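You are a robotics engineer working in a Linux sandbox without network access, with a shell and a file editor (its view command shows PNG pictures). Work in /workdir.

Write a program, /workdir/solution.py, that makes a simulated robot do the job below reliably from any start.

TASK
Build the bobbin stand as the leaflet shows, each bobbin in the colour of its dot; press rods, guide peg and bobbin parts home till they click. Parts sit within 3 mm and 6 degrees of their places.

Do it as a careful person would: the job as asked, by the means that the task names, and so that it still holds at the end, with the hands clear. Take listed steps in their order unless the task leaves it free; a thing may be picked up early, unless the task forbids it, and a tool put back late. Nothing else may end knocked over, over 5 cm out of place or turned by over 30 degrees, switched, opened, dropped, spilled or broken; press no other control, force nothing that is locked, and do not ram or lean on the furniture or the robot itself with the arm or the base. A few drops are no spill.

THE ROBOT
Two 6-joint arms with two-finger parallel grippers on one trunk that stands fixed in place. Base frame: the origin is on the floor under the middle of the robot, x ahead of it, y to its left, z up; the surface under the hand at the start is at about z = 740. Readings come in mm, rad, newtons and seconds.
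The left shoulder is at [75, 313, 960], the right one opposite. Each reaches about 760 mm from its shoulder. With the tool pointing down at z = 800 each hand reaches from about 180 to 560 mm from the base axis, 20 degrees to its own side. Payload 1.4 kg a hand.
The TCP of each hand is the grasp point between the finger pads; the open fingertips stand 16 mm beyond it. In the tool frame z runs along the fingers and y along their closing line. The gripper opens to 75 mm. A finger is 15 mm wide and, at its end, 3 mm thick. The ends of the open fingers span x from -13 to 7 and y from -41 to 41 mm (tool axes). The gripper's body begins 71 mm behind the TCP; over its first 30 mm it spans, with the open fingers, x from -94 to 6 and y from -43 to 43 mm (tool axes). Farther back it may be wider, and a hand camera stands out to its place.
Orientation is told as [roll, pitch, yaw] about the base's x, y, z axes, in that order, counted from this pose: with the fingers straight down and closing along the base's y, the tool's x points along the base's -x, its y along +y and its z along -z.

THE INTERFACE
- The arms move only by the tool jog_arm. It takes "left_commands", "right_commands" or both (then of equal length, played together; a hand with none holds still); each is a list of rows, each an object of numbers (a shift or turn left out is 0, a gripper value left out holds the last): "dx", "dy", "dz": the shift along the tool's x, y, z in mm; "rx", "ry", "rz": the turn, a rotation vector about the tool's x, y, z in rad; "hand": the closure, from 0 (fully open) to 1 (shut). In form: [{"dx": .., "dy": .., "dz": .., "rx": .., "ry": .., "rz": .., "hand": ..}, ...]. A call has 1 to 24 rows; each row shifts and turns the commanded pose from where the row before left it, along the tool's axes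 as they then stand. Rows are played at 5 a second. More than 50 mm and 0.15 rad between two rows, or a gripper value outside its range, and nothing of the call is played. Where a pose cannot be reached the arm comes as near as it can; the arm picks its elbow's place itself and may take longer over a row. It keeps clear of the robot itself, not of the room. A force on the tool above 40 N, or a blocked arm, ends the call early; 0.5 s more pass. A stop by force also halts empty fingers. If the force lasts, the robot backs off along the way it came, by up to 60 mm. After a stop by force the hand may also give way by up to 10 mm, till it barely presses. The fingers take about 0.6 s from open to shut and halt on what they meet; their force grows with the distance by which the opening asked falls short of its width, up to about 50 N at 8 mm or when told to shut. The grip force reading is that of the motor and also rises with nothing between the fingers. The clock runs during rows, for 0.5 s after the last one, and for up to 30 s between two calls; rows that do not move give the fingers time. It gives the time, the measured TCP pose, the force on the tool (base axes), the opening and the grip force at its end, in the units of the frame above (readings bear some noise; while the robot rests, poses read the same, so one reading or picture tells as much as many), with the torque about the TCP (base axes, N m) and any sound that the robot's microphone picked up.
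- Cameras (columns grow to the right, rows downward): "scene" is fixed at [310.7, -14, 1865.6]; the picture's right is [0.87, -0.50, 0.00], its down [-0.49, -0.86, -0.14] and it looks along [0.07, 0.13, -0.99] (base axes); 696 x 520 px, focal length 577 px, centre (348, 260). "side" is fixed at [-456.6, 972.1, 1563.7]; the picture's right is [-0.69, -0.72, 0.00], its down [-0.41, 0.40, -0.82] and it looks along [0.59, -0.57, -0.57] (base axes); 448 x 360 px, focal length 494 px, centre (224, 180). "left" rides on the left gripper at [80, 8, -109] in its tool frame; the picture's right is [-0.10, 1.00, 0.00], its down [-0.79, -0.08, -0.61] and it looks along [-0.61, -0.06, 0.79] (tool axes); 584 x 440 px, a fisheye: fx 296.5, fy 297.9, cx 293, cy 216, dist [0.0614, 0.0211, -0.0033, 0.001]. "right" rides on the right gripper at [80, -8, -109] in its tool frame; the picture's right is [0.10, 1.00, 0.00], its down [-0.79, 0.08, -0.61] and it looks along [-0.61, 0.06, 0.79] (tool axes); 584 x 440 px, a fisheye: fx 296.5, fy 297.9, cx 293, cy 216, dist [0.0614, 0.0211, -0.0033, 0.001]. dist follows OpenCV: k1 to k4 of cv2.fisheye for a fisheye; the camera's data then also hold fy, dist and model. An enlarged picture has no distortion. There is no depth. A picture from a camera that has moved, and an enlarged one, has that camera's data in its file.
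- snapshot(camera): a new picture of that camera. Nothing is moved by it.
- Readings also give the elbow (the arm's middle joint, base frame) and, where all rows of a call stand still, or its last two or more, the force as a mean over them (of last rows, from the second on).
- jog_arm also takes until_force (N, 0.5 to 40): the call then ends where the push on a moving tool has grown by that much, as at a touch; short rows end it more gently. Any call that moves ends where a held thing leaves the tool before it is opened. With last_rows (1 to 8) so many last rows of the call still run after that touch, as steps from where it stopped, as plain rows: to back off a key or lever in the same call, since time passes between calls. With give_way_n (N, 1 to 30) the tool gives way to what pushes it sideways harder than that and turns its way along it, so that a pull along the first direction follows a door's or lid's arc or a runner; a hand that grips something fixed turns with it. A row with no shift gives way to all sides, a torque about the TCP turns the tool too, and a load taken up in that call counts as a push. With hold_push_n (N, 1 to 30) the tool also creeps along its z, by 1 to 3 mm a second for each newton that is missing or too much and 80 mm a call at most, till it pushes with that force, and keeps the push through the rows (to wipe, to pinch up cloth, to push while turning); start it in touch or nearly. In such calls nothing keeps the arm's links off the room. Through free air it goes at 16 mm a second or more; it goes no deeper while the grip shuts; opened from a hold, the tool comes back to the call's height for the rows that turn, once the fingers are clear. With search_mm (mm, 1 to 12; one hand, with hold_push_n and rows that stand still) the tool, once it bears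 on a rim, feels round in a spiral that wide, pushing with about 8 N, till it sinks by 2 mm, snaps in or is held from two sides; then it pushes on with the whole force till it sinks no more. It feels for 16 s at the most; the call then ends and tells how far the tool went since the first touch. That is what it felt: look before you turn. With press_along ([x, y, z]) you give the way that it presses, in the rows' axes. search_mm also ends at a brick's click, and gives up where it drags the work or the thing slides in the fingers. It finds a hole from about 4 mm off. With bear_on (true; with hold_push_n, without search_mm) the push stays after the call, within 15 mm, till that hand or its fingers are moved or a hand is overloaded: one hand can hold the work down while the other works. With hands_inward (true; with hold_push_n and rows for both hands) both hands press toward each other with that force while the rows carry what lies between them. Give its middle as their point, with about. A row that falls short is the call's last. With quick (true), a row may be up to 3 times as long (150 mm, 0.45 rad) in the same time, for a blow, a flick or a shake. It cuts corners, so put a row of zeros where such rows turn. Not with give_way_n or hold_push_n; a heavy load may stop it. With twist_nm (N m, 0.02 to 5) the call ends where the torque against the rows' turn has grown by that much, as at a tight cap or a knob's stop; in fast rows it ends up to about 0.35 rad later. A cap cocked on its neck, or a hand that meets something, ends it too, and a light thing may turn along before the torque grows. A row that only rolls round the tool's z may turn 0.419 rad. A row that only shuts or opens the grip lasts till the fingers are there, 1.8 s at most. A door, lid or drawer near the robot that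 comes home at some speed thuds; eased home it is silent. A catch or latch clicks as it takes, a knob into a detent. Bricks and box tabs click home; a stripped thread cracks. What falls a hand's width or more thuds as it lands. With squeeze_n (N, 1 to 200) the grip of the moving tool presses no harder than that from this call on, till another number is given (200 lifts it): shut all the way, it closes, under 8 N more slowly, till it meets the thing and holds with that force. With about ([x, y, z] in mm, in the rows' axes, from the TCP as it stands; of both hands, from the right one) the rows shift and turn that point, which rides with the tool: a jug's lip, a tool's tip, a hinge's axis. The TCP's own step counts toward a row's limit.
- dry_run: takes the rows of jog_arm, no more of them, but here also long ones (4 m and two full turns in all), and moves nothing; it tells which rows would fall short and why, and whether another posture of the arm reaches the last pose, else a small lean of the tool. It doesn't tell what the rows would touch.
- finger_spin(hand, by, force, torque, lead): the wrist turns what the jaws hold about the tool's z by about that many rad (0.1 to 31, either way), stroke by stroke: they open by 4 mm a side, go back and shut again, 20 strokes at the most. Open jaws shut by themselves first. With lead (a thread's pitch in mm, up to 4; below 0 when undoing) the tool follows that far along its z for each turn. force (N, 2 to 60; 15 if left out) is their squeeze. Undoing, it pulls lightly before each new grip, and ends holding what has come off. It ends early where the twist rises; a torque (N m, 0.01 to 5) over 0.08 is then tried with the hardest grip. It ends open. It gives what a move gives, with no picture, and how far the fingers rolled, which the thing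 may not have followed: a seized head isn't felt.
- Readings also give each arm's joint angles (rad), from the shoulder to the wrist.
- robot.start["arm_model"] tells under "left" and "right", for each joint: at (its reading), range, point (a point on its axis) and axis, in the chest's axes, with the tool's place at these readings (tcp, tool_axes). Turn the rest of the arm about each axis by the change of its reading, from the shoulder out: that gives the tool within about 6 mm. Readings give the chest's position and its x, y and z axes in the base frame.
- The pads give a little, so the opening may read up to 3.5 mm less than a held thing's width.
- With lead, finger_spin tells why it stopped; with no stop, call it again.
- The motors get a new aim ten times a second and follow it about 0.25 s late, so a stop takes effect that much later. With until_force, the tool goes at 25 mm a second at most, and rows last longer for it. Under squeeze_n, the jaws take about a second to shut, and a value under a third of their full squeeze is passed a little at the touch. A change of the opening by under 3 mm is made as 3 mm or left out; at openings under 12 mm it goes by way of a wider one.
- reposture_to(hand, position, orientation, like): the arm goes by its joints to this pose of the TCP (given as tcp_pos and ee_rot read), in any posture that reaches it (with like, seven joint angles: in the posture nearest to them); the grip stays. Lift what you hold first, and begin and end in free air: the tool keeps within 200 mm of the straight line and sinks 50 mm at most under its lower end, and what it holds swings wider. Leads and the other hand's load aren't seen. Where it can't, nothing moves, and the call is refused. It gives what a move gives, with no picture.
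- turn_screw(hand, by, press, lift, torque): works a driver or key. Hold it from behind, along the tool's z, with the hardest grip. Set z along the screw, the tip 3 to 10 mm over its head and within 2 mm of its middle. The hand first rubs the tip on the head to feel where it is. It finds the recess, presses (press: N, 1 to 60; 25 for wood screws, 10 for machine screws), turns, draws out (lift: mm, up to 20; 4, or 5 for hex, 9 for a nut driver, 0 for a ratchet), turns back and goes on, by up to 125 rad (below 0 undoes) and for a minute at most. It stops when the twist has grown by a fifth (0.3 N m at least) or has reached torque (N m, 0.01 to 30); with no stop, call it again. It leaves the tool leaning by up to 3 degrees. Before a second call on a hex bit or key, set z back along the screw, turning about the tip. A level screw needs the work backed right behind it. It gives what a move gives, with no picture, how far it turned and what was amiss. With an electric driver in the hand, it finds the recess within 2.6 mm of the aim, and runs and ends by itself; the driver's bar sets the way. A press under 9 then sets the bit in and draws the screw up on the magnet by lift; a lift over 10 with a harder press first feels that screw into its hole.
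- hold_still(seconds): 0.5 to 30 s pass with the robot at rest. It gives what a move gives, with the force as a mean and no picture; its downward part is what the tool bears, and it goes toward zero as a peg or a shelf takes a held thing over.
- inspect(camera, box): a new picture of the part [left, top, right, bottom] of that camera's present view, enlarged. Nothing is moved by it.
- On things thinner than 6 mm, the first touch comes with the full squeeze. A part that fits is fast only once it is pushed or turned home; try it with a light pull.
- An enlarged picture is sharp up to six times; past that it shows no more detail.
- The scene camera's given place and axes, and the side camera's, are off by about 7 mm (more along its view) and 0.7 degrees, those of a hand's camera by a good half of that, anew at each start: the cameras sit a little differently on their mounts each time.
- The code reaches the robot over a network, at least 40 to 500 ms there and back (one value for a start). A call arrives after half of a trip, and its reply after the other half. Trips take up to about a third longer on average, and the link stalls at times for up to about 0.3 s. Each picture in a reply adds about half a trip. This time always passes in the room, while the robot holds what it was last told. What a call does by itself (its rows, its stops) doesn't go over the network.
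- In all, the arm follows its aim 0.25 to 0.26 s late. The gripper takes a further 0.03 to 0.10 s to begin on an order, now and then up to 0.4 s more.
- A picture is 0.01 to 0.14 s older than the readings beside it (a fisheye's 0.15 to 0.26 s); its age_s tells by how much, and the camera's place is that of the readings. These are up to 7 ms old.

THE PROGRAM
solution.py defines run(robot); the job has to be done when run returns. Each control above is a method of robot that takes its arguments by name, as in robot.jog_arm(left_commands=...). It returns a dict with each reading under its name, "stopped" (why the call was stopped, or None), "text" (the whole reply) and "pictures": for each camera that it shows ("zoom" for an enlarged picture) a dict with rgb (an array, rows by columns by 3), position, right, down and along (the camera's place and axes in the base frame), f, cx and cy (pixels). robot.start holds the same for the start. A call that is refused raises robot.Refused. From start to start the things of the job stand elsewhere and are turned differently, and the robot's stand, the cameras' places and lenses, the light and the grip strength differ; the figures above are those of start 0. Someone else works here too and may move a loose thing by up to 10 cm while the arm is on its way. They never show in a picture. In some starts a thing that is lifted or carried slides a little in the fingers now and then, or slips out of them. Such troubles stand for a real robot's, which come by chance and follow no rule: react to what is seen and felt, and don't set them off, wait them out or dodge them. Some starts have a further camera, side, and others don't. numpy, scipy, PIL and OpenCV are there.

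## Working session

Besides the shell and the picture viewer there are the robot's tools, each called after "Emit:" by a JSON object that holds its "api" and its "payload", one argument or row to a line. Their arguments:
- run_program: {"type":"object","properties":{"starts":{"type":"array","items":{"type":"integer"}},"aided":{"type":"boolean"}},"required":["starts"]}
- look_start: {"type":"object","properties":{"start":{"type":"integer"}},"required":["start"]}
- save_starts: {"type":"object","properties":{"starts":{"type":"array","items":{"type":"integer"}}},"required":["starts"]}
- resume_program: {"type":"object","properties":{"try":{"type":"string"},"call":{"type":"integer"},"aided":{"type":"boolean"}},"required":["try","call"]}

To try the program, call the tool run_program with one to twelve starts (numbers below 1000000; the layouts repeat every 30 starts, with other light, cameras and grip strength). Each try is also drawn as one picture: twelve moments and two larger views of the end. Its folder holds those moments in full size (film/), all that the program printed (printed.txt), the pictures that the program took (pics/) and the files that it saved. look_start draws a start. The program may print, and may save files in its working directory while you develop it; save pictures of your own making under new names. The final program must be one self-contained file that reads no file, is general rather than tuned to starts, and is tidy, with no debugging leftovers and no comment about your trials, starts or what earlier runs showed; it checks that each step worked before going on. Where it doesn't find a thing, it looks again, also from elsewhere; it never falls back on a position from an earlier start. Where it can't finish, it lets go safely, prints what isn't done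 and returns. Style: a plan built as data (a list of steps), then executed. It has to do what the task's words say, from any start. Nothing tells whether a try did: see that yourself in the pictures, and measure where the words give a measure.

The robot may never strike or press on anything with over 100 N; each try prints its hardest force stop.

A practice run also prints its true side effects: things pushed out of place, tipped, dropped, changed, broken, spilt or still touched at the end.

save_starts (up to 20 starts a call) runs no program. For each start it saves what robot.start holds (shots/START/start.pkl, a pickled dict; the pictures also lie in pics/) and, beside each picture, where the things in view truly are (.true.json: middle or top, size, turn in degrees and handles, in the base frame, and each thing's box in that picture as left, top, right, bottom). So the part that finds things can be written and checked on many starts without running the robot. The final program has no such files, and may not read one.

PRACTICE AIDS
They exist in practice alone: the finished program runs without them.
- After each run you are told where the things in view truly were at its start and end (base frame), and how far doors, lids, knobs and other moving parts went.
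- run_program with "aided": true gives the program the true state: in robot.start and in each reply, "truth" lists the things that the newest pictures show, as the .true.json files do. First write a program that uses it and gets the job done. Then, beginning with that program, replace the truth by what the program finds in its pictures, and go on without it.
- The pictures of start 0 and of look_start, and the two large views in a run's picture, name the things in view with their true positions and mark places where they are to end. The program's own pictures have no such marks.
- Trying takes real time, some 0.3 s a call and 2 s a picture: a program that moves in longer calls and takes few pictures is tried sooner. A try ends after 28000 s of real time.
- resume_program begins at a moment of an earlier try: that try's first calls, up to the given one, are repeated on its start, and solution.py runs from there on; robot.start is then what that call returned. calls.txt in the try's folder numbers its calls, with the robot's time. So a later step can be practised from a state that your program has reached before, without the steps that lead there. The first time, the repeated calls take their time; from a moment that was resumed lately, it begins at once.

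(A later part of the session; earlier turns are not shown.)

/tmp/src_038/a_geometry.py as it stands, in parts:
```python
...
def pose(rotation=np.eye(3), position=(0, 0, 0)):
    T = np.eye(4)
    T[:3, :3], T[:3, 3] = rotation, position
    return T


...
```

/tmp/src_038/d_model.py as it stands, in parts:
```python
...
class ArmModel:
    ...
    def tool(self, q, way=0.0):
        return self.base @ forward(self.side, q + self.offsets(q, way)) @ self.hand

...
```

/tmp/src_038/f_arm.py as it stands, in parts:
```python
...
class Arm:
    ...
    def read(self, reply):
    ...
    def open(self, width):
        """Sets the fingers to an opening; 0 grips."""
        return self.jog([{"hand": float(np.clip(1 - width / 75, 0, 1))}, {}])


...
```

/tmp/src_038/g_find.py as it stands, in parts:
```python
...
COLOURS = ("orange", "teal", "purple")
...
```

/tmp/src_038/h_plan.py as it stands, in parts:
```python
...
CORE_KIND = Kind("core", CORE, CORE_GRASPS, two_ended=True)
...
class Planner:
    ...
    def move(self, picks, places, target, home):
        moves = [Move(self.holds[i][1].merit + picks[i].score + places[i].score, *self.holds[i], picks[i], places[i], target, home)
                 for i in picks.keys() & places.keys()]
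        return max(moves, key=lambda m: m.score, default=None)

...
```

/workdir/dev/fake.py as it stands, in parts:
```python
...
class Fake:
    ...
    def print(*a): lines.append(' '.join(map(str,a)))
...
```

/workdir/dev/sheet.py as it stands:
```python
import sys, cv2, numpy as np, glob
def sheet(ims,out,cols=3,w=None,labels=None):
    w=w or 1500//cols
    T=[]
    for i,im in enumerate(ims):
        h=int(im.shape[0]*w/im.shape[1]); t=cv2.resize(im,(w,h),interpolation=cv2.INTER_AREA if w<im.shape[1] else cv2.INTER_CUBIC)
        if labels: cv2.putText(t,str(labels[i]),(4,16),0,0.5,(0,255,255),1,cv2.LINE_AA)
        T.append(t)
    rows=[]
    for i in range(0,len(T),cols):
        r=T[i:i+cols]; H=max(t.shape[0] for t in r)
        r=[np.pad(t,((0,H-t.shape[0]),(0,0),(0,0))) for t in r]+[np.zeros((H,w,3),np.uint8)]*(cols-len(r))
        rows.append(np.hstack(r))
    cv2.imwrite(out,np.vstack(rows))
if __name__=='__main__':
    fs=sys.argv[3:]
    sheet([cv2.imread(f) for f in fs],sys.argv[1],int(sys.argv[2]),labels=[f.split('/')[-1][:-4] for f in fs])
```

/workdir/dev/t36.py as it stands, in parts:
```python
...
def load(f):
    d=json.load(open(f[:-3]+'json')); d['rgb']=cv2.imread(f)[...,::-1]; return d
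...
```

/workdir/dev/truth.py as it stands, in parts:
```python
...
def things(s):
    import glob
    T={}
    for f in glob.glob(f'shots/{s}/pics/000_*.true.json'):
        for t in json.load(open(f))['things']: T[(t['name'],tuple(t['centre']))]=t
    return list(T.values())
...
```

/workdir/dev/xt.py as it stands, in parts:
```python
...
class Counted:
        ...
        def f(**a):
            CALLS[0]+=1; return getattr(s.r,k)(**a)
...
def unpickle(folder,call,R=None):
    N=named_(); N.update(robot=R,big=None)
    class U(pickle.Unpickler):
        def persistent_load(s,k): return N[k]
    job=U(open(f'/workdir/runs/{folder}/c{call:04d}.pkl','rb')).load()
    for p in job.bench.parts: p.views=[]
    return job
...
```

```bash
cd /workdir && grep -e TEST -e '!!' runs/034*/trace.txt; grep -e TEST -e '!!' runs/033*/trace.txt | head -30; cat shots/0/pics/*scene.true.json 2>/dev/null | head -60 || ls shots/0
```

```text
TEST teal 0 0 4.5 (-39.0, -125.0, 86.0) False
TEST teal 0 1 4.7 (-19.0, -105.0, 86.0) False
TEST teal 0 2 4.7 (1.0, -85.0, 86.0) False
TEST teal 0 3 4.4 (19.0, -67.0, 86.0) False
TEST teal 0 4 4.5 (38.0, -48.0, 86.0) False
TEST teal 0 5 4.4 (58.0, -28.0, 86.0) False
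TEST teal 0 6 4.7 (77.0, -9.0, 86.0) False
TEST teal 0 7 4.7 (98.0, 11.0, 87.0) False
TEST teal 0 8 5.8 (113.0, 27.0, 86.0) False
TEST teal 1 0 4.4 (113.0, 26.0, 87.0) False
TEST teal 1 1 4.6 (133.0, 46.0, 87.0) False
TEST teal 1 2 4.5 (153.0, 65.0, 88.0) False
TEST teal 1 3 4.2 (172.0, 85.0, 87.0) False
TEST teal 1 4 4.3 (-168.0, 105.0, 87.0) False
TEST teal 1 5 4.3 (-148.0, 125.0, 87.0) False
TEST teal 1 6 4.7 (-128.0, 145.0, 87.0) False
TEST teal 1 7 4.5 (-112.0, 160.0, 88.0) False
TEST teal 1 8 5.1 (-96.0, 176.0, 88.0) False
TEST orange 0 0 -0.2 (37.0, -106.0, 143.0) False
TEST orange 0 1 7.7 (58.0, -116.0, 174.0) False
TEST orange 0 2 6.5 (78.0, -96.0, 174.0) False
TEST orange 0 3 6.4 (98.0, -76.0, 174.0) False
TEST orange 0 4 6.5 (121.0, -54.0, 175.0) False
TEST orange 0 5 6.4 (141.0, -34.0, 175.0) False
TEST orange 0 6 6.5 (161.0, -14.0, 175.0) False
TEST orange 0 7 6.2 (-179.0, 5.0, 176.0) False
TEST orange 0 8 5.8 (-159.0, 25.0, 176.0) False
TEST orange 1 0 4.8 (-179.0, 5.0, 176.0) False
TEST orange 1 1 4.8 (-159.0, 24.0, 177.0) False
TEST orange 1 2 5.0 (-139.0, 44.0, 177.0) False
TEST orange 1 3 5.2 (-119.0, 64.0, 177.0) False
TEST orange 1 4 4.8 (-99.0, 84.0, 177.0) False
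TEST orange 1 5 5.0 (-79.0, 104.0, 177.0) False
TEST orange 1 6 4.7 (-59.0, 124.0, 177.0) False
TEST orange 1 7 4.6 (-39.0, 144.0, 177.0) False
TEST orange 1 8 4.6 (-19.0, 164.0, 177.0) False
TEST slow -0.2 [0.2 0.1 0.2] 
TEST side (3, 0, 0) 0.0 [7.3 5.3 3.1] 
TEST side (-3, 0, 0) -0.2 [6.9 3.5 0.1] 
TEST side (0, 3, 0) -0.2 [7.1 4.  0.4] 
TEST side (0, -3, 0) -0.3 [7.4 3.2 0.5] 
TEST lean [1. 0. 0.] 4.8 [9.  8.8 8.4] 
TEST pressed False [123.0, -106.0]
TEST lean [-1. -0. -0.] 5.9 [13.5 13.2 12.8] 
TEST pressed False [124.0, -106.0]
TEST slow -0.5 [-0.4 -0.4 -0.4] 
TEST side (3, 0, 0) -0.4 [7.3 4.4 2.2] 
TEST side (-3, 0, 0) 0.4 [7.8 7.5 7.8] 
TEST side (0, 3, 0) 1.1 [7.7 7.9 7.8] 
TEST side (0, -3, 0) 7.8 [7.7 7.7 7.6] 
TEST lean [1. 0. 0.] -0.1 [9.5 7.5 2.6] 
TEST slow 7.8 [7.6 7.6 7.7] 
TEST side (3, 0, 0) 7.9 [7.7 7.7 7.5] 
TEST side (-3, 0, 0) 0.0 [7.  3.6 0.3] 
TEST side (0, 3, 0) -0.4 [7.6 8.2 0.1] 
TEST side (0, -3, 0) 1.0 [8.  7.8 7.8] 
TEST lean [1. 0. 0.] 3.7 [9.  9.  8.6] 
TEST pressed False [124.0, -106.0]
TEST lean [-1. -0. -0.] 4.9 [12.7 12.4 11.7] 
TEST pressed False [125.0, -106.0]
TEST slow -0.1 [1.4 0.4 0.4] 
TEST side (3, 0, 0) 1.0 [8.5 7.9 7.9] 
TEST side (-3, 0, 0) 1.0 [8.1 8.  7.9] 
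TEST side (0, 3, 0) -0.2 [7.7 7.8 0.3] 
TEST side (0, -3, 0) 7.8 [7.8 7.8 7.7] 
TEST lean [1. 0. 0.] 2.8 [9.4 9.2 9. ] 
{"time_s": 0.0, "things": [{"name": "bobbin stand plank", "centre": [374.0, 146.0, 755.0], "size": [270.0, 120.0, 30.0], "yaw": -52.0, "tilt": 0, "foot_top_z": [740.0, 770.0], "box": [262, 205, 414, 311]}, {"name": "orange bobbin whorl", "centre": [218.0, 581.0, 760.0], "size": [60.0, 60.0, 28.0], "yaw": -97.0, "tilt": 0, "foot_top_z": [746.0, 774.0], "box": [150, 101, 177, 129]}, {"name": "teal bobbin whorl", "centre": [452.0, 365.0, 760.0], "size": [60.0, 60.0, 28.0], "yaw": 131.0, "tilt": 0, "foot_top_z": [746.0, 774.0], "box": [303, 132, 333, 162]}, {"name": "purple bobbin whorl", "centre": [293.0, 523.0, 760.0], "size": [60.0, 60.0, 28.0], "yaw": 179.0, "tilt": 0, "foot_top_z": [746.0, 774.0], "box": [196, 106, 226, 135]}, {"name": "beech top rail", "centre": [327.0, -198.0, 756.0], "size": [210.0, 22.0, 20.0], "yaw": -79.0, "tilt": 0, "foot_top_z": [746.0, 766.0], "box": [400, 417, 451, 477]}, {"name": "white guide peg", "centre": [246.0, -190.0, 755.0], "size": [18.0, 18.0, 60.0], "yaw": -118.0, "tilt": 90, "foot_top_z": [745.0, 765.0]}, {"name": "steel bobbin rod", "centre": [452.0, -105.0, 820.0], "size": [8.0, 8.0, 148.0], "yaw": -93.0, "tilt": 0, "foot_top_z": [746.0, 894.0], "box": [438, 349, 454, 354]}, {"name": "orange bobbin core", "centre": [209.0, -136.0, 763.0], "size": [33.0, 33.0, 70.0], "yaw": -130.0, "tilt": 90, "foot_top_z": [739.0, 786.0], "box": [318, 421, 338, 441]}, {"name": "orange bobbin end", "centre": [374.0, 483.0, 761.0], "size": [60.0, 60.0, 30.0], "yaw": -168.0, "tilt": 0, "foot_top_z": [746.0, 776.0], "box": [240, 103, 270, 132]}, {"name": "steel bobbin rod", "centre": [450.0, -155.0, 820.0], "size": [8.0, 8.0, 148.0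], "yaw": -93.0, "tilt": 0, "foot_top_z": [746.0, 894.0], "box": [451, 373, 468, 381]}, {"name": "teal bobbin core", "centre": [395.0, -145.0, 763.0], "size": [33.0, 33.0, 70.0], "yaw": -146.0, "tilt": 90, "foot_top_z": [740.0, 785.0], "box": [412, 371, 445, 399]}, {"name": "teal bobbin end", "centre": [417.0, 582.0, 761.0], "size": [60.0, 60.0, 30.0], "yaw": -177.0, "tilt": 0, "foot_top_z": [746.0, 776.0], "box": [236, 53, 266, 82]}, {"name": "steel bobbin rod", "centre": [447.0, -205.0, 820.0], "size": [8.0, 8.0, 148.0], "yaw": -93.0, "tilt": 0, "foot_top_z": [746.0, 894.0], "box": [464, 397, 483, 408]}, {"name": "purple bobbin core", "centre": [235.0, -80.0, 763.0], "size": [33.0, 33.0, 70.0], "yaw": -91.0, "tilt": 90, "foot_top_z": [744.0, 781.0], "box": [315, 388, 342, 413]}, {"name": "purple bobbin end", "centre": [343.0, 375.0, 761.0], "size": [60.0, 60.0, 30.0], "yaw": -180.0, "tilt": 0, "foot_top_z": [746.0, 776.0], "box": [253, 154, 283, 184]}, {"name": "bobbin end tray", "centre": [348.0, 483.0, 748.0], "size": [260.0, 340.0, 17.0], "yaw": -97.0, "tilt": 0, "foot_top_z": [740.0, 757.0], "box": [145, 39, 347, 216]}]}
```

```bash
cd /workdir && cat dev/lib.py | head -40; cat dev/truth.py; cat dev/x10.py; grep -i -e TEST -e tilt runs/032*/trace.txt | head; cat runs/032*/printed.txt | head -20
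```

```text
import glob, pickle, time, sys, json
for f in sorted(glob.glob('/workdir/src/[a-y]*_*.py')): exec(compile(open(f).read(),f,'exec'))
np.set_printoptions(precision=2, suppress=True, linewidth=170)
sys.path.insert(0,'/workdir/dev')
from sheet import sheet
def readT(r,n): return pose(Rotation.from_euler('xyz',r[n+'_ee_rot']).as_matrix()@FINGERS_DOWN,r[n+'_tcp_pos'])
def nominal(s):
    R=np.c_[[-0.0975*s,0.995,0],[-0.7866,-0.0771*s,-0.6127],[-0.6097,-0.0597*s,0.7904]]; return pose(orthogonal(R),[80,7.8*s,-109.3])
def draw(v,bodies,k=1,col=None,box=None):
    im=cv2.resize(np.clip(v.rgb[...,::-1],0,255).astype(np.uint8),None,fx=k,fy=k,interpolation=cv2.INTER_CUBIC)
    for i,b in enumerate(bodies):
        if not (b.shape.rings or b.shape.lines or b.shape.flanks): continue
        P,u,n,g=visible_edges(v,b,bodies)
        for p in u: cv2.circle(im,tuple(int(x*16) for x in (p+.5)*k-.5),10,col or [(0,255,0),(255,255,0),(0,255,255),(0,0,255)][i%4],-1,cv2.LINE_AA,4)
    return im
def deg(v): return np.r_[v[:3],np.degrees(v[3:])]
def model(st,n):
    s,mt,e=pickle.load(open('/workdir/dev/models.pkl','rb'))[st,n]; m=ArmModel(s,mt); m.errors=e; return m
def toolOf(m,r,n): return m.tool(joints(m.side,readT(r,n)))
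def fit_params(make,p,sig,groups,reaches=(6,4,3,2,2,2)):
    """groups: list of (pose, spread, [(view,arg,occluders)]) ; make(p,arg)->Shape. returns p, poses"""
    p=np.array(p,float); p0=p.copy(); sig=np.ones(len(p))*sig; Ts=[g[0].copy() for g in groups]; n=len(p)+6*len(groups); tot=np.zeros(n)
    W=np.zeros((n,n)); W[:len(p),:len(p)]=np.diag(1/sig**2)
    for i,g in enumerate(groups): W[len(p)+6*i:len(p)+6*i+6,len(p)+6*i:len(p)+6*i+6]=np.linalg.inv(g[1])
    for reach in reaches:
        JJ=[];SS=[]
        for i,g in enumerate(groups):
            T=Ts[i]
            for v,arg,occ in g[2]:
                eye=apply(inv(T),v.camera[:3,3]); step=np.clip(5*norm(eye)/v.focal[0],.5,6); S=make(p,arg); P,D=S.edges(eye,step)
                dP=[]
                for e in np.eye(len(p)):
                    for h in (1e-4,-1e-4):
                        P2=make(p+h*e,arg).edges(eye,step)[0]
                        if len(P2)==len(P): break
                    dP.append((P2-P)/h@T[:3,:3].T if len(P2)==len(P) else 0*P)
                ok=~S.hides(eye,P,-.15); P=apply(T,P); D=D@T[:3,:3].T; u=v.project(P); ok&=v.shows(u)&(norm(np.cross(D,unit(P-v.camera[:3,3])),axis=1)>.15)
                for o in occ: ok&=~o.hides(v.camera[:3,3],P,.3)
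                if not ok.any(): continue
                P,D,u=P[ok],D[ok],u[ok]; sl=np.stack([v.project(P+.01*e)-u for e in np.eye(3)],-1)/.01
import json, pickle, numpy as np
def things(s):
    import glob
    T={}
    for f in glob.glob(f'shots/{s}/pics/000_*.true.json'):
        for t in json.load(open(f))['things']: T[(t['name'],tuple(t['centre']))]=t
    return list(T.values())
if __name__=='__main__':
  for s in range(20):
    T=things(s); P=[t for t in T if 'plank' in t['name']][0]; a=np.radians(P['yaw']); R=np.array([[np.cos(a),-np.sin(a)],[np.sin(a),np.cos(a)]])
    H=np.array([[-88,16],[0,16],[88,16],[44,-40]])@R.T+P['centre'][:2]
    d=lambda p,s: np.linalg.norm(np.atleast_2d(p)[:,:2]-[60,300*s],axis=1).astype(int).tolist()
    g=lambda n: np.array([t['centre'] for t in T if n in t['name']])
    print(s,'holes R',d(H,-1),'L',d(H,1),'| R: rod',d(g('rod'),-1),'peg',d(g('peg'),-1),'core',d([t['centre'] for t in T if t['name'].endswith('core')],-1),'rail',d(g('rail'),-1),'| L: whorl',d(g('whorl'),1),'end',d([t['centre'] for t in T if t['name'].endswith('end')],1))
def run(robot):
    job=restore(robot,'030_start10',635)
    CORE_KIND.turns=CORE_KIND.turns[:36]
    for p in job.bench.parts:
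        if p.kind is CORE_KIND and p.colour!='teal' and p.pose[0,2]>0: p.pose=p.pose@pose(rot(EX*np.pi),UP*70)
    for col in ('purple','orange'):
        for k in (CORE_KIND,END_KIND):
            job.todo=[s for s in PLAN if s.kind is k and s.colour==col]; job.work()
            print([(t['name'],t['yaw'],t['tilt']) for t in robot.snapshot(camera='scene')['truth'] if col in t['name']]); CALLS[0]+=1
seated purple core True 0.74 0.1 0.0 1464
[('purple bobbin whorl', -143.0, 0), ('purple bobbin core', 28.0, 180), ('purple bobbin end', -90.0, 0)]
seated purple end False 0.85 0.5 0.2 1719
The purple end sits in its place and was pressed hard, but no click was heard.
[('purple bobbin whorl', -143.0, 0), ('purple bobbin core', 29.0, 180), ('purple bobbin end', -120.0, 0)]
seated orange core True 0.69 0.2 0.0 1839
[('orange bobbin whorl', 139.0, 0), ('orange bobbin core', -78.0, 180), ('orange bobbin end', 77.0, 0)]
seated orange end False 0.8 0.4 0.0 2019
The orange end sits in its place and was pressed hard, but no click was heard.
[('orange bobbin whorl', 141.0, 0), ('orange bobbin core', -76.0, 180), ('orange bobbin end', 125.0, 0)]
```

```bash
cd /workdir && cat > dev/t46.py <<'E'
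exec(open('dev/lib.py').read()); exec(open('dev/trace.py').read()) if False else None
import os
def trace(*a): pass
run=None
exec(open('dev/xt.py').read())
from truth import things
for folder in sys.argv[1:]:
    s=int(folder.split('start')[1]); T={t['name']:t for t in things(s)}
    axis={}
    for c in COLOURS:
        t=T[f'{c} bobbin core']; a=np.radians(t['yaw']+90); ti=np.radians(t['tilt'])
        axis[c]=np.array([np.cos(a)*np.sin(ti),np.sin(a)*np.sin(ti),np.cos(ti)])
    start={c:T[f'{c} bobbin core']['tilt'] for c in COLOURS}; worst={c:1 for c in COLOURS}
    calls=sorted(int(f[1:5]) for f in os.listdir('runs/'+folder) if f.startswith('c') and f.endswith('.pkl') and f[1].isdigit())
    held=None
    for n in calls:
        job=unpickle(folder,n)
        if job.errand and job.errand.part.kind is CORE_KIND:
            p=job.errand.part; arm=job.errand.move.arm; z=(arm.tool@arm.load.pose)[:3,2]
            d=z@axis[p.colour]; worst[p.colour]=min(worst[p.colour],abs(d)); held=(p.colour,np.sign(d))
        elif held:
            p=next(p for p in job.bench.parts if p.kind is CORE_KIND and p.colour==held[0]); axis[p.colour]=p.pose[:3,2]*held[1]; held=None
    clicks={l.split()[1]:l.split()[3] for l in open(f'runs/{folder}/printed.txt') if l.startswith('seated') and ' end ' in l}
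    print(folder,[(c,start[c],round(axis[c][2]),round(worst[c],1),clicks.get(c)) for c in COLOURS])
E
python dev/t46.py 030_start10 030_start3 038_start{0,2,3,4,5,7,9,11,13} 2>&1 | tail -20
```

```text
030_start10 [('orange', 90, 1, np.float64(0.9), 'False'), ('teal', 0, 1, np.float64(1.0), 'True'), ('purple', 90, 1, np.float64(1.0), 'False')]
030_start3 [('orange', 90, -1, np.float64(1.0), 'False'), ('teal', 90, -1, np.float64(1.0), 'False'), ('purple', 90, 1, np.float64(1.0), 'False')]
038_start0 [('orange', 90, 1, np.float64(1.0), 'True'), ('teal', 90, -1, np.float64(1.0), 'False'), ('purple', 90, 1, np.float64(1.0), 'False')]
038_start2 [('orange', 90, 1, np.float64(1.0), 'True'), ('teal', 90, 1, np.float64(1.0), 'False'), ('purple', 90, 1, np.float64(1.0), 'False')]
038_start3 [('orange', 90, -1, np.float64(1.0), 'False'), ('teal', 90, -1, np.float64(1.0), 'False'), ('purple', 90, 1, np.float64(1.0), 'False')]
038_start4 [('orange', 90, 1, np.float64(1.0), 'True'), ('teal', 90, -1, np.float64(1.0), 'True'), ('purple', 90, 1, np.float64(1.0), 'True')]
038_start5 [('orange', 90, 1, np.float64(1.0), 'True'), ('teal', 0, 1, np.float64(1.0), 'True'), ('purple', 90, 1, np.float64(1.0), 'False')]
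038_start7 [('orange', 90, -1, np.float64(1.0), 'True'), ('teal', 90, 1, np.float64(1.0), 'False'), ('purple', 90, 1, np.float64(1.0), 'False')]
038_start9 [('orange', 90, -1, np.float64(1.0), 'False'), ('teal', 90, 1, np.float64(1.0), 'False'), ('purple', 90, -1, np.float64(1.0), 'True')]
038_start11 [('orange', 90, 1, np.float64(1.0), 'False'), ('teal', 90, 1, np.float64(1.0), 'False'), ('purple', 90, 1, np.float64(1.0), 'True')]
038_start13 [('orange', 90, -1, np.float64(1.0), 'False'), ('teal', 90, -1, np.float64(1.0), 'False'), ('purple', 90, -1, np.float64(1.0), 'False')]
```

```bash
cd /workdir && grep -n -e '===' -e TROUBLE runs/038_start3/trace.txt | sed -n '14,40p'; n=$(grep -n '=== orange end' runs/038_start3/trace.txt | head -1 | cut -d: -f1); sed -n "$n,+45p" runs/038_start3/trace.txt | cut -c1-160
```

```text
742:=== teal core right -0.73 -19 70 seat 1181.7
803:=== orange end right -0.28 35 35 seat 1281.6
814:TROUBLE something is in the way of the right hand
822:=== orange end right -0.48 36 35 seat 1346.9
833:TROUBLE something is in the way of the right hand
841:=== orange end left -0.66 40 42 seat 1405.2
946:TROUBLE the orange end does not go home
1070:TROUBLE something is in the way of the left hand
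1107:TROUBLE something is in the way of the left hand
1113:=== orange end right -0.14 25 25 seat 1937.7
1123:TROUBLE something is in the way of the right hand
1136:=== orange end right -0.3 25 25 seat 1992.4
1146:TROUBLE something is in the way of the right hand
1159:=== orange end right -0.59 25 25 seat 2046.5
1169:TROUBLE something is in the way of the right hand
1182:=== orange end right -0.68 14 15 seat 2099.8
1192:TROUBLE something is in the way of the right hand
1206:=== orange end right -0.84 -25 -25 seat 2157.3
1216:TROUBLE something is in the way of the right hand
1229:=== orange end right -0.9 15 15 seat 2217.0
1239:TROUBLE something is in the way of the right hand
1252:=== orange end right -0.91 -35 -35 seat 2272.3
1262:TROUBLE something is in the way of the right hand
1275:=== orange end left -0.93 56 55 seat 2325.4
1518:=== teal end left -0.15 28 25 seat 2757.3
1606:=== purple end left -0.05 15 15 seat 2897.8
1815:=== rail right -2.54 -20 -20 seat 3319.0
=== orange end right -0.28 35 35 seat 1281.6
round 0.77 117 [-3.8   1.17  0.23]
  neighbour purple end 0.83 71
sharpen orange end 0.82 0.84 458 [ 0.03  0.07 -0.39  0.05  0.55  0.  ]
   pic 92
settle [-20.78  -4.71  -7.71   2.38  -4.42  -1.37] 22.66
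settle [-10.55  -3.31  -4.85   1.51  -2.95  -0.82] 12.07
settle [-11.27  -2.52  -5.06   1.38  -2.89  -0.25] 12.61
settle [-11.58  -3.46  -5.02   1.38  -2.89  -0.15] 13.09
settle [-11.45  -3.52  -4.98   1.38  -2.89  -0.15] 12.97
settle [-12.63  -3.76  -5.29   1.33  -2.94  -0.2 ] 14.2
TROUBLE something is in the way of the right hand
plank 1.0 176
  plank moved by 2.59
tray 1.11 1.0 378.0 344.0 82.0
  guess teal end 0.97 0.93 [461.55 371.36 761.47] 
  guess purple end 0.99 0.91 [369.24 283.62 763.32] 
  guess orange end 0.91 0.87 [284.97 272.1  761.56] 
   pic 93
=== orange end right -0.48 36 35 seat 1346.9
round 0.84 117 [-2.21  1.73  0.24]
  neighbour purple end 0.83 114
sharpen orange end 0.86 0.87 438 [ 0.09  0.03 -0.13  0.04  0.2   0.  ]
   pic 94
settle [-12.52  -9.47 -13.75   3.78  -1.67  -2.64] 20.87
settle [-11.04  -7.14 -10.18   2.56  -1.54  -1.78] 16.63
settle [-9.95 -7.12 -9.8   2.48 -1.3  -1.6 ] 15.68
settle [-10.65  -6.1   -9.34   2.01  -1.37  -1.29] 15.43
settle [-9.43 -6.18 -8.08  2.22 -1.33 -0.91] 13.87
settle [-7.87 -5.48 -6.64  2.16 -1.22 -0.76] 11.66
TROUBLE something is in the way of the right hand
plank 1.0 176
  plank moved by 2.52
tray 1.05 1.0 378.0 344.0 82.0
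  guess purple end 0.99 0.89 [369.34 283.8  763.64] 
  guess teal end 0.95 0.92 [461.61 370.8  760.92] 
  guess orange end 0.92 0.9 [285.02 271.95 761.55] 
   pic 95
=== orange end left -0.66 40 42 seat 1405.2
round 0.87 124 [ 1.07  3.24 -0.02]
  neighbour purple end 0.88 109
sharpen orange end 0.84 0.84 444 [-0.5   0.07  0.12  0.07  0.31  0.  ]
   pic 96
settle [-1.82 -0.9  -0.89 -0.32 -0.55  0.62] 2.22
settle [-1.32  0.97 -0.75 -0.11 -0.27  0.11] 1.8
sharpen orange end 0.83 0.84 878 [-0.22  0.18  0.2   0.05  0.07  0.  ]
```

View /workdir/runs/038_start3/film.png

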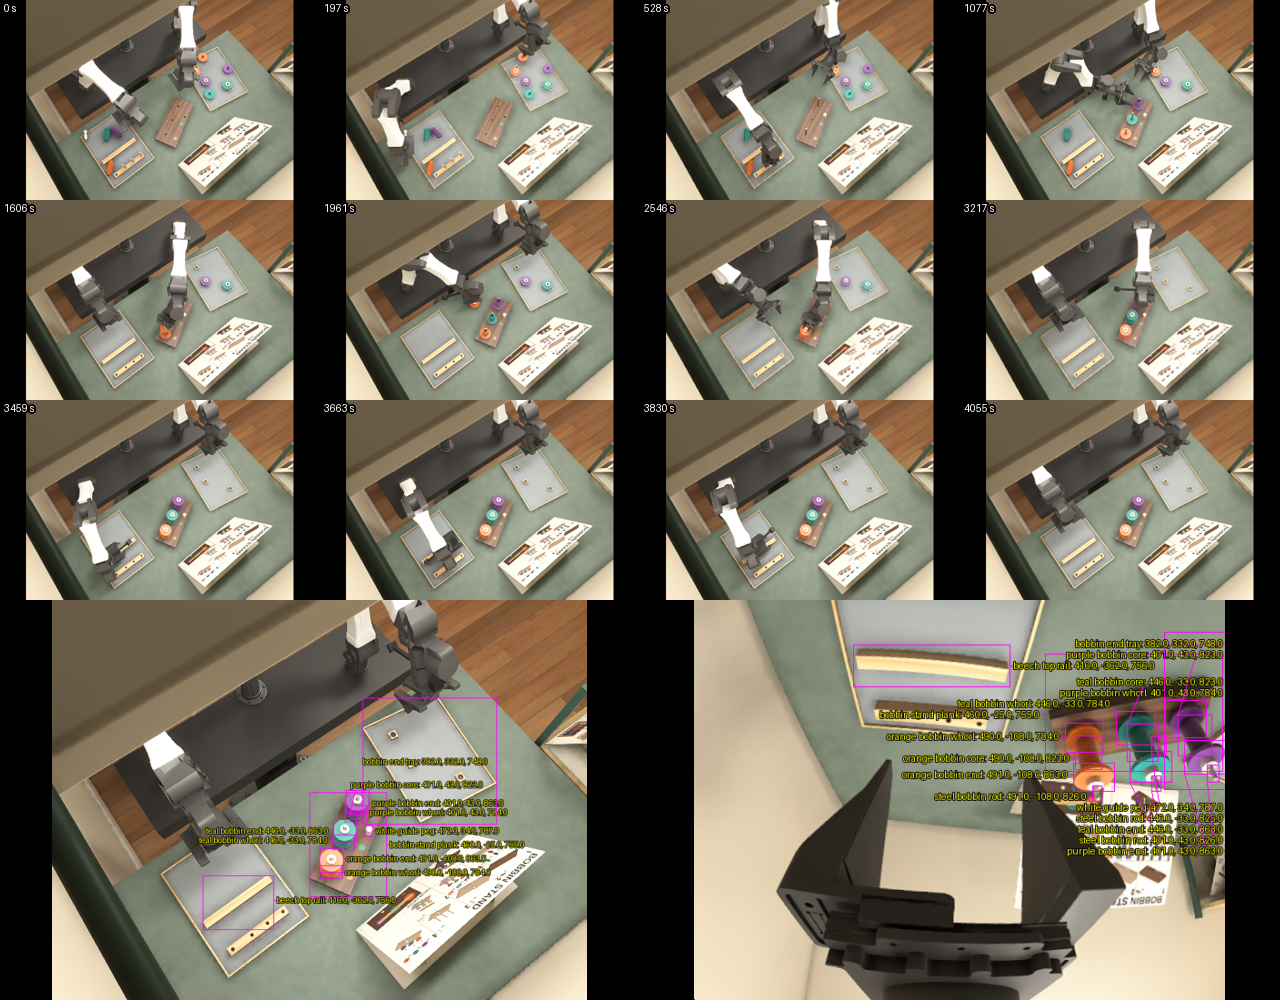

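```bash
cd /workdir && grep -n -e '===' -e TROUBLE -e '!!' -e SHORT runs/038_start3/trace.txt | head -32; for s in 3; do awk '/^===/{h=$0; first=1} /^settle/{if(first){print h, $NF; first=0}}' runs/038_start$s/trace.txt | head -16; done;  sed -n "770,803p" runs/038_start3/trace.txt | cut -c1-160; head -3 runs/038_start3/calls.txt; grep -v -e snapshot -e inspect runs/038_start3/calls.txt | awk '{print $3,$4,$5,$6}' | sort | uniq -c | sort -rn | head
```

```text
127:=== guide peg right -1.67 -10 0 rest 171.4
149:=== guide peg right -1.21 40 -50 seat 214.6
186:!! 278.1 snap None
195:=== rod right -0.51 55 55 seat 286.8
199:TROUBLE the rod is not where it was
225:=== rod right -0.54 55 55 seat 339.1
266:!! 414.4 snap None
275:=== rod right -0.64 35 35 seat 422.4
318:!! 489.0 snap None
327:=== rod right -0.58 35 35 seat 497.5
380:TROUBLE the rod is not over its place
403:!! 634.0 snap None
412:=== orange whorl right -1.03 55 55 seat 641.4
477:=== teal whorl right -1.11 55 55 seat 742.9
551:=== purple whorl left -0.96 -24 -25 seat 874.1
611:=== purple core right -0.69 -19 70 seat 970.1
666:!! 1063.2 snap None
675:=== orange core right -1.78 49 -40 seat 1073.3
733:!! 1173.1 snap None
742:=== teal core right -0.73 -19 70 seat 1181.7
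796:!! 1276.3 snap stopped in row 7 (right hand): the arm was blocked; the commanded pose is now the measured one
803:=== orange end right -0.28 35 35 seat 1281.6
814:TROUBLE something is in the way of the right hand
822:=== orange end right -0.48 36 35 seat 1346.9
833:TROUBLE something is in the way of the right hand
841:=== orange end left -0.66 40 42 seat 1405.2
946:TROUBLE the orange end does not go home
1070:TROUBLE something is in the way of the left hand
1107:TROUBLE something is in the way of the left hand
1113:=== orange end right -0.14 25 25 seat 1937.7
1123:TROUBLE something is in the way of the right hand
1136:=== orange end right -0.3 25 25 seat 1992.4
=== guide peg right -1.67 -10 0 rest 171.4 2.44
=== guide peg right -1.21 40 -50 seat 214.6 1.83
=== rod right -0.54 55 55 seat 339.1 2.56
=== rod right -0.64 35 35 seat 422.4 5.59
=== rod right -0.58 35 35 seat 497.5 3.86
=== orange whorl right -1.03 55 55 seat 641.4 6.06
=== teal whorl right -1.11 55 55 seat 742.9 7.27
=== purple whorl left -0.96 -24 -25 seat 874.1 2.53
=== purple core right -0.69 -19 70 seat 970.1 3.01
=== orange core right -1.78 49 -40 seat 1073.3 3.28
=== teal core right -0.73 -19 70 seat 1181.7 2.65
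=== orange end right -0.28 35 35 seat 1281.6 22.66
=== orange end right -0.48 36 35 seat 1346.9 20.87
=== orange end left -0.66 40 42 seat 1405.2 2.22
=== orange end right -0.14 25 25 seat 1937.7 12.34
=== orange end right -0.3 25 25 seat 1992.4 13.18
  in hand [-0.02  0.01  0.12 -0.03 -0.32  0.01]
  offset [[  1.93   2.31 114.1 ]] [0.01 0.48]
settle [-3.13 -1.4  -4.95  0.08 -0.78  0.29] 5.79
settle [ 0.63 -0.77 -3.31 -0.19 -0.39  0.18] 3.19
settle [ 0.68 -0.09 -1.75 -0.25 -0.27  0.1 ] 1.71
settle [-0.7  -0.59 -0.35 -0.23 -0.21 -0.13] 0.99
  dip 108.0 108.6 [ 0.3  0.3 -0.2]
  dip 104.0 104.07 [ 0.3 -0.4 -0.3]
watch 0.6 2615 [424.87 109.77 880.99]
measure 0.71 510 0.89 275 [-0.3 -0.9  0.6 -0.2 -0.1 -0.1] [ 0.2 -0.2 -0.3 -0.1  0.1  0. ]
   pic 90
  in hand [-0.17 -0.01 -0.21  0.06  0.9  -0.17]
  offset [[-1.46  0.62 14.81]] [0.68 0.9 ]
settle [ 0.3  -1.37 -0.8  -0.32 -0.1  -0.21] 1.6
settle [ 0.05 -1.69 -0.64  0.24 -0.26  0.42] 1.61
settle [-0.69  0.7  -0.78 -0.23 -0.    0.02] 1.3
settle [-0.68  0.58 -0.6  -0.18 -0.13  0.04] 1.11
settle [-0.71  1.59 -0.34 -0.14 -0.13 -0.06] 1.78
settle [-0.71  2.36 -0.44 -0.37 -0.13 -0.1 ] 2.56
  dip 6.0 8.13 [-0.5 -1.3  1. ]
  dip 2.0 2.14 [-0.9 -0.7  0.3]
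  bear 4 0.0 [-1.32  0.75  1.84] [0.51 0.08 3.91] False
  bear 8 0.0 [-2.2   2.21  1.55] [0.62 0.1  7.28] False
  bear 12 0.0 [-3.12  2.21  0.25] [ 1.43  0.71 10.8 ] False
  bear 16 0.0 [-4.64  1.   -1.87] [ 0.7   0.02 15.09] False
  bear 20 0.0 [-4.46  1.47 -2.01] [ 1.87  0.48 18.41] False
!! 1276.3 snap stopped in row 7 (right hand): the arm was blocked; the commanded pose is now the measured one
measure 0.65 657 0.92 215 [ 0.2  1.  -0.5 -0.1  0.1 -0.1] [-0.5 -0.3  1.1  0.1 -0.2  0. ]
   pic 91
seated teal core True 0.65 0.15 0.11
CHECKPOINT 770 cpu 120
plank 0.99 175
  plank moved by 2.58
=== orange end right -0.28 35 35 seat 1281.6
1 0.3 s snapshot
2 3.8 s jog_arm
3 4.1 s snapshot
   1473 s jog_arm  
```

```bash
cd /workdir && for s in 9 2 5 7 19 18 13 1; do echo "--- $s"; grep -n -e '===' -e TROUBLE -e '!!.*stopped' -e SHORT -e '!!.*thud' runs/038_start$s/trace.txt | sed 's/TROUBLE //; s/  */ /g' | awk '/===/{h=$0; next} {if(h) print h; h=""; print}' | cut -c1-210 | uniq -f1 -c | head -26; done
```

```text
--- 9
      1 96:there is no free way for the right arm
      1 402:=== teal whorl left -1.26 55 55 seat 521.4
      1 408:the teal whorl is not where it was
      1 423:=== teal whorl left -1.07 56 55 seat 562.1
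      1 464:something is in the way of the left hand
      1 735:=== orange core right -1.0 -35 55 seat 1031.9
      1 819:SHORT [('right hand out of reach, approached as far as the arm can', "row 5 (row 5: the arm would meet the robot's body; short by 5.0 mm and 0.017 rad)")] [325.3 -10.31 828.37] [276.05 116.98 892.33] [ 0.8 
      1 820:the right arm fell short
      2 841:something is in the way of the right hand
      1 867:=== orange core left -0.48 25 25 seat 1284.5
      1 871:the orange core is not where it was
      1 1279:=== orange end left -0.15 14 15 seat 1887.3
      3 1420:something is in the way of the left hand
      1 1486:=== orange end right -0.07 15 15 seat 2185.7
      1 1496:something is in the way of the right hand
      1 1504:=== orange end right -0.27 14 15 seat 2237.8
      1 1522:something is in the way of the right hand
      1 1530:=== orange end right -0.34 15 15 seat 2293.0
      1 1552:something is in the way of the right hand
      1 1560:=== orange end right -0.34 14 15 seat 2358.3
      1 1582:something is in the way of the right hand
      1 1590:=== orange end left -0.62 26 25 seat 2419.0
      1 1628:something is in the way of the left hand
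      2 1789:the orange end does not go in
      1 2155:=== rail right -0.3 15 15 seat 3346.5
      1 2165:something is in the way of the right hand
--- 2
      1 547:=== purple core right -0.78 -29 62 seat 704.5
      1 680:the purple core does not go in
      1 730:=== teal core right -0.7 -19 70 seat 1058.9
      1 797:!! 1160.1 snap stopped in row 8 (right hand): the arm was blocked; the commanded pose is now the measured one
      1 804:=== orange core right -0.67 -20 70 seat 1164.3
      1 815:something is in the way of the right hand
      1 981:=== teal end left -0.05 14 15 seat 1449.8
      1 986:the teal end is not where it was
--- 5
      1 176:=== guide peg left -1.21 30 -60 seat 295.6
      1 190:the grip on the guide peg is 0 mm wide
      1 988:=== teal end left -0.13 22 25 seat 1728.7
      1 1069:the teal end does not go home
      1 1213:=== rail right -0.74 45 45 seat 2141.1
      1 1217:the rail lies otherwise than it seemed
      1 1220:=== rail right -1.55 30 30 seat 2152.4
      1 1235:something is in the way of the right hand
--- 7
      1 133:=== guide peg right -5.01 33 -60 seat 153.4
      1 152:something is in the way of the right hand
      1 244:the guide peg is not to be found
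      1 283:=== guide peg right -6.57 32 -60 seat 412.0
      1 301:something is in the way of the right hand
      1 687:=== purple whorl left -0.99 -25 -25 seat 924.6
      2 750:the purple whorl does not go home
      1 854:=== orange core right -1.16 -19 70 seat 1214.0
      1 968:!! 1437.4 snap stopped in row 8 (right hand): the arm was blocked; the commanded pose is now the measured one
      1 975:=== teal core right -1.54 -20 70 seat 1441.4
      1 981:the teal core is not where it was
      1 984:SHORT [('right hand out of reach, approached as far as the arm can', 'row 1 (row 1: joint 4 at its end (1 is at the shoulder); short by 5.0 mm and 0.035 rad)')] [ 503.02 -368.77 956.84] [ 307.76 311.2 1014.
      1 985:the right arm fell short
--- 19
      1 250:=== rod right -0.57 55 55 seat 347.4
      1 288:something is in the way of the right hand
      1 536:=== orange core right -2.12 -21 70 seat 734.5
      1 606:!! 855.1 snap stopped in row 9 (right hand): the arm was blocked; the commanded pose is now the measured one
      1 613:=== teal core right -1.25 -23 70 seat 860.2
      1 625:something is in the way of the right hand
      1 628:SHORT [('right hand out of reach, approached as far as the arm can', 'row 1 (row 1: joint 4 at its end (1 is at the shoulder); short by 17.0 mm and 0.052 rad)')] [ 545.18 -332.6 959.11] [ 307.05 311.24 1011
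      1 629:the right arm fell short
      1 715:=== purple core right -1.09 -19 70 seat 1060.5
      1 820:!! 1265.7 None stopped in row 9 (right hand): the arm was blocked; the commanded pose is now the measured one
      1 821:a move was stopped: stopped in row 9 (right hand): the arm was blocked; the commanded pose is now the measured one
      2 839:something is in the way of the right hand
      1 858:SHORT [('right hand out of reach, approached as far as the arm can', "row 5 (row 5: the arm can't take that pose from this posture; short by 11.0 mm and 0.0 rad)")] [ 499.56 22.55 1097.12] [ 308.53 312.2 10
      1 859:the right arm fell short
      1 865:=== purple core right -1.95 -20 70 seat 1339.5
      1 903:something is in the way of the right hand
      1 967:=== purple end left -0.35 35 35 seat 1495.1
      1 1058:the left arm cannot reach there
      1 1060:!! 1649.8 thud None
      2 1079:the purple end is not to be seen in the fingers
      1 1101:=== purple end left -0.4 35 35 seat 1698.4
      1 1105:the purple end is not where it was
      1 1118:=== purple end left -0.58 36 35 seat 1739.0
      1 1344:the purple end does not go home
      1 1505:something is in the way of the left hand
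      1 1605:the left arm cannot reach there
--- 18
      1 476:=== orange whorl left -0.83 -25 -25 seat 658.1
      1 539:the orange whorl does not go home
      1 577:=== orange core right -3.2 -20 70 seat 823.3
      1 683:SHORT [('right hand out of reach, approached as far as the arm can', "row 4 (row 4: the arm would meet the robot's body; short by 7.0 mm and 0.017 rad)")] [284. 89.6 834.85] [ 176.47 134.55 1028.82] [ 1.06 
      1 684:SHORT [('right hand out of reach, approached as far as the arm can', "row 3 (row 3: the arm would meet the robot's body; short by 4.0 mm and 0.017 rad)")] [265.35 53.7 779.41] [ 176.47 134.55 1028.82] [ 1.0
      1 685:the right arm fell short
      1 688:=== orange core left -0.48 25 25 seat 1029.1
      1 689:SHORT [('right hand out of reach, approached as far as the arm can', "row 3 (row 3: the arm would meet the robot's body; short by 33.0 mm and 0.017 rad)")] [270.23 63.06 790.74] [ 309.05 310.51 1010.13] [ 1
      1 690:the right arm fell short
      1 693:=== orange core right -0.51 25 25 seat 1037.6
      1 704:something is in the way of the right hand
     14 707:jog_arm was refused: row 1 steps farther than a row can; nothing moved
--- 13
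      1 178:=== guide peg right -1.47 40 -50 seat 256.0
      1 199:SHORT [('left hand out of reach, approached as far as the arm can', 'row 13 (row 13: the arm would meet the other arm; short by 12.0 mm and 0.017 rad)')] [285.6 34.77 975.61] [400.05 93.48 854.03] [1.06 0.2
      1 200:the left arm fell short
--- 1
      1 255:=== rod right -0.51 55 55 seat 389.7
      1 277:!! 421.6 None stopped in row 8 (right hand): the held thing left the tool; the commanded pose is now the measured one
      1 278:a move was stopped: stopped in row 8 (right hand): the held thing left the tool; the commanded pose is now the measured one
     13 281:there is no free way for the right arm
```

```bash
cd /workdir && p(){ sed -n "$2p" runs/038_start$1/trace.txt | sed 's/  */ /g; s/\[ /[/g; s/ \]/]/g' | cut -c1-${3:-130}; echo ......; }; p 9 448,480; p 9 775,845 110
```

```text
 pic 47
watch 0.35 2314 [277.5 -119.65 989.89]
measure 0.86 943 1.0 58 [0.6 0.9 -0.1 0.2 -0.1 0.2] [-0.4 0.7 0.7 0.2 0. -0.]
 pic 48
 in hand [-0.02 0.01 -0.04 -0.04 -0.02 -0.05]
 offset [[0.15 5.23 156.32]] [0.26 -0.28]
measure 0.84 947 1.0 81 [-0.3 0.4 0.1 -0.1 -0. -0.1] [-0.1 0.1 0.2 0.2 0. 0.1]
 pic 49
 in hand [0.01 -0.01 0.01 0. 0.01 0.]
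 offset [[-2.76 3.19 132.06]] [0.35 -0.15]
settle [-3.39 -0.16 0.63 0.06 -0.04 0.08] 3.47
settle [-2.8 0.07 0.74 0.07 -0.23 0.08] 3.02
settle [-2.18 0.59 -0.68 0.11 -0.24 0.08] 2.43
settle [-0.47 3.11 -0.17 -0.62 -0.12 0.01] 3.45
settle [-1.01 -0.84 0.58 -0.25 -0.11 0.27] 1.38
settle [0.34 -4.51 0.15 0.8 0.28 0.16] 4.83
TROUBLE something is in the way of the left hand
plank 0.89 121
 plank moved by 1.59
feel 0.84 391 [-0.01 -0.04 0.09 0.03 0.01 0.01]
 pic 50
watch 0.47 1646 [273.2 -18.45 980.82]
measure 0.87 963 1.0 40 [0.8 0.2 -0.8 0.2 0.1 0.1] [0.5 2.4 0.1 0.1 -0.1 -0.]
 pic 51
 in hand [-0.01 0. -0.01 -0.01 -0.01 -0.04]
 offset [[-1.93 -0.22 157.21]] [0.42 -0.47]
measure 0.86 1018 1.0 75 [-0.3 -0.3 0.2 0.2 -0. 0.] [-0.1 0.1 -0.1 0. 0. -0.]
 pic 52
 in hand [0.02 0.01 -0.04 -0.03 0.01 -0.01]
 offset [[-0.67 1.88 131.63]] [0.7 -0.63]
settle [-4.03 -0.94 -1.19 -0.08 -0.26 0.65] 4.34
settle [-3.24 -0.43 -1.81 -0.16 -0.15 0.47] 3.75
settle [-1.68 0.88 -0.96 -0.27 0.01 0.08] 2.2
......
settle [1.22 -0.42 0.34 0.16 -0.12 -0.19] 1.37
settle [0.29 0.34 0.8 -0.05 0.11 -0.] 0.89
 bear 3 0 [-1.63 -3.4 10.12] [0.21 0.12 2.26] False
 bear 5 2 [-2.45 -3.23 10.09] [0.25 -0.2 3.85] False
 bear 8 2.5 [-1.33 -3.58 10.61] [-0.15 -0.5 7.42] False
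 bear 0 0.0 [-0.29 -2.7 12.21] [-0.07 0.25 -0.79] False
measure 0.8 408 0.6 325 [-0.2 0.5 -0.2 0. 0. -0.] [-0.2 -1. -0.2 -0.2 -0. -0.2]
 pic 92
 in hand [-0.06 -0.01 0.05 0.12 0.03 0.12]
 offset [[1.46 -0.7 17.38]] [-0.38 -0.18]
settle [0.84 0.89 -0.03 0.04 0.12 0.17] 1.31
settle [-0.11 0.18 0.51 0.04 0.13 0.17] 0.51
 bear 3 0 [-1.59 -2.62 10.47] [0.69 -0.01 2.93] False
 bear 5 2 [-1.92 -3.05 10.48] [-0.7 -0.98 5.34] False
 bear 8 2.5 [-1.4 -3.23 10.82] [-0.25 -0.37 7.25] False
 bear 0 0.0 [-0.54 -3.35 12.8] [0.15 -0.39 -0.56] False
measure 0.76 420 0.66 325 [-0.3 -0.3 -0.2 -0. 0.1 -0.] [0.3 0.2 -0.3 -0.2 -0. -0.1]
 pic 93
 in hand [-0.04 0.02 0.02 0.12 0.04 0.07]
 offset [[-0.21 0.45 15.56]] [-0.04 0.03]
settle [1.78 -1.24 -0.55 0.12 0.21 0.03] 2.36
settle [0.76 0.18 0.07 -0.26 0.04 -0.15] 0.81
 bear 3 0 [-0.28 -2.23 10.56] [-0.04 -0.86 3.64] False
 bear 5 2 [-0.67 -2.9 10.26] [0.5 0.13 3.67] False
 bear 8 2.5 [-0.7 -3.5 10.78] [0.61 0.76 6.11] False
 bear 0 0.0 [0.02 -4.49 13.05] [0.35 0.15 -1.08] False
settle [-0.59 0.5 0.98 -0.04 -0.06 -0.04] 1.28
settle [-1.32 -0.36 0.83 0.05 -0.19 0.02] 1.72
settle [0.38 0.29 0.05 -0.13 0.04 -0.08] 0.51
 bear 3 0 [-1.73 -1.13 10.41] [0.13 -0.46 3.] False
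 bear 5 2 [-0.99 -2.32 8.58] [2.1 1.12 1.61] False
 bear 8 2.5 [0.16 -3.03 8.57] [0.44 0.15 6.87] False
 bear 0 0.0 [0.71 -2.26 10.32] [0.26 -0.18 -0.89] False
measure 0.78 417 0.66 325 [0.4 0.2 -0.2 0.1 -0.1 0.1] [-0.6 0.7 0.4 0.4 -0. 0.2]
 pic 94
 in hand [0.02 -0.03 0.02 -0.13 -0.3 -0.07]
 offset [[1.23 1.79 15.79]] [-0.38 -0.33]
settle [2.94 -0.18 -0.4 0. 0.41 0.15] 3.19
settle [-0.38 0.13 -0.21 -0.13 0.07 0.12] 0.49
 dip 6.0 8.0 [-0.4 -0.1 -0.3]
 dip 2.0 2.86 [-0.3 -1.3 0.7]
 bear 4 0.0 [1.8 -0.88 1.94] [0.41 0.49 3.86] False
 bear 8 0.0 [3.33 -1.72 2.14] [-0.2 0.37 8.32] False
 bear 12 0.0 [3.69 -2.99 1.59] [-1.09 -0.17 12.88] False
SHORT [('right hand out of reach, approached as far as the arm can', "row 5 (row 5: the arm would meet the rob
TROUBLE the right arm fell short
plank 0.27 128
plank 0.22 179
plank 0.25 177
plank 1.0 175
 spotted 0.98 1.0 175
 plank moved by 126.05
feel 0.44 202 [-1.62 0.34 2.13 0.84 -7.94 -1.1]
feel 0.68 248 [0.74 -0.05 1.05 -0.04 -17.09 0.05]
 pic 95
watch 0.34 271 [124.99 100.37 999.65]
measure 0.72 424 0.91 178 [0.3 -0.2 -0.3 0. -0.1 -0.1] [0.6 -1. 0.2 0. 0.3 -0.]
 pic 96
 in hand [0.65 0.08 0.06 0.15 -2.25 -0.04]
 offset [[3.68 9.51 125.17]] [-1.77 -4.57]
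settle [10.78 -1.3 0.84 0.35 2.93 0.92] 12.64
settle [7.98 -0.77 0.87 0.38 1.91 0.8] 9.19
settle [4.97 0.36 0.32 0.43 1.33 0.23] 5.81
settle [2.51 -1.06 0.01 0.59 0.95 0.08] 3.42
settle [2.64 -1.48 -0.18 0.77 0.9 0.06] 3.78
settle [2.65 -1.92 -0.43 0.75 0.91 0.03] 4.07
TROUBLE something is in the way of the right hand
plank 0.99 161
 plank moved by 0.08
feel 0.73 268 [0.05 0.02 -0.09 -0.03 -0.12 0.02]
 pic 97
......
```

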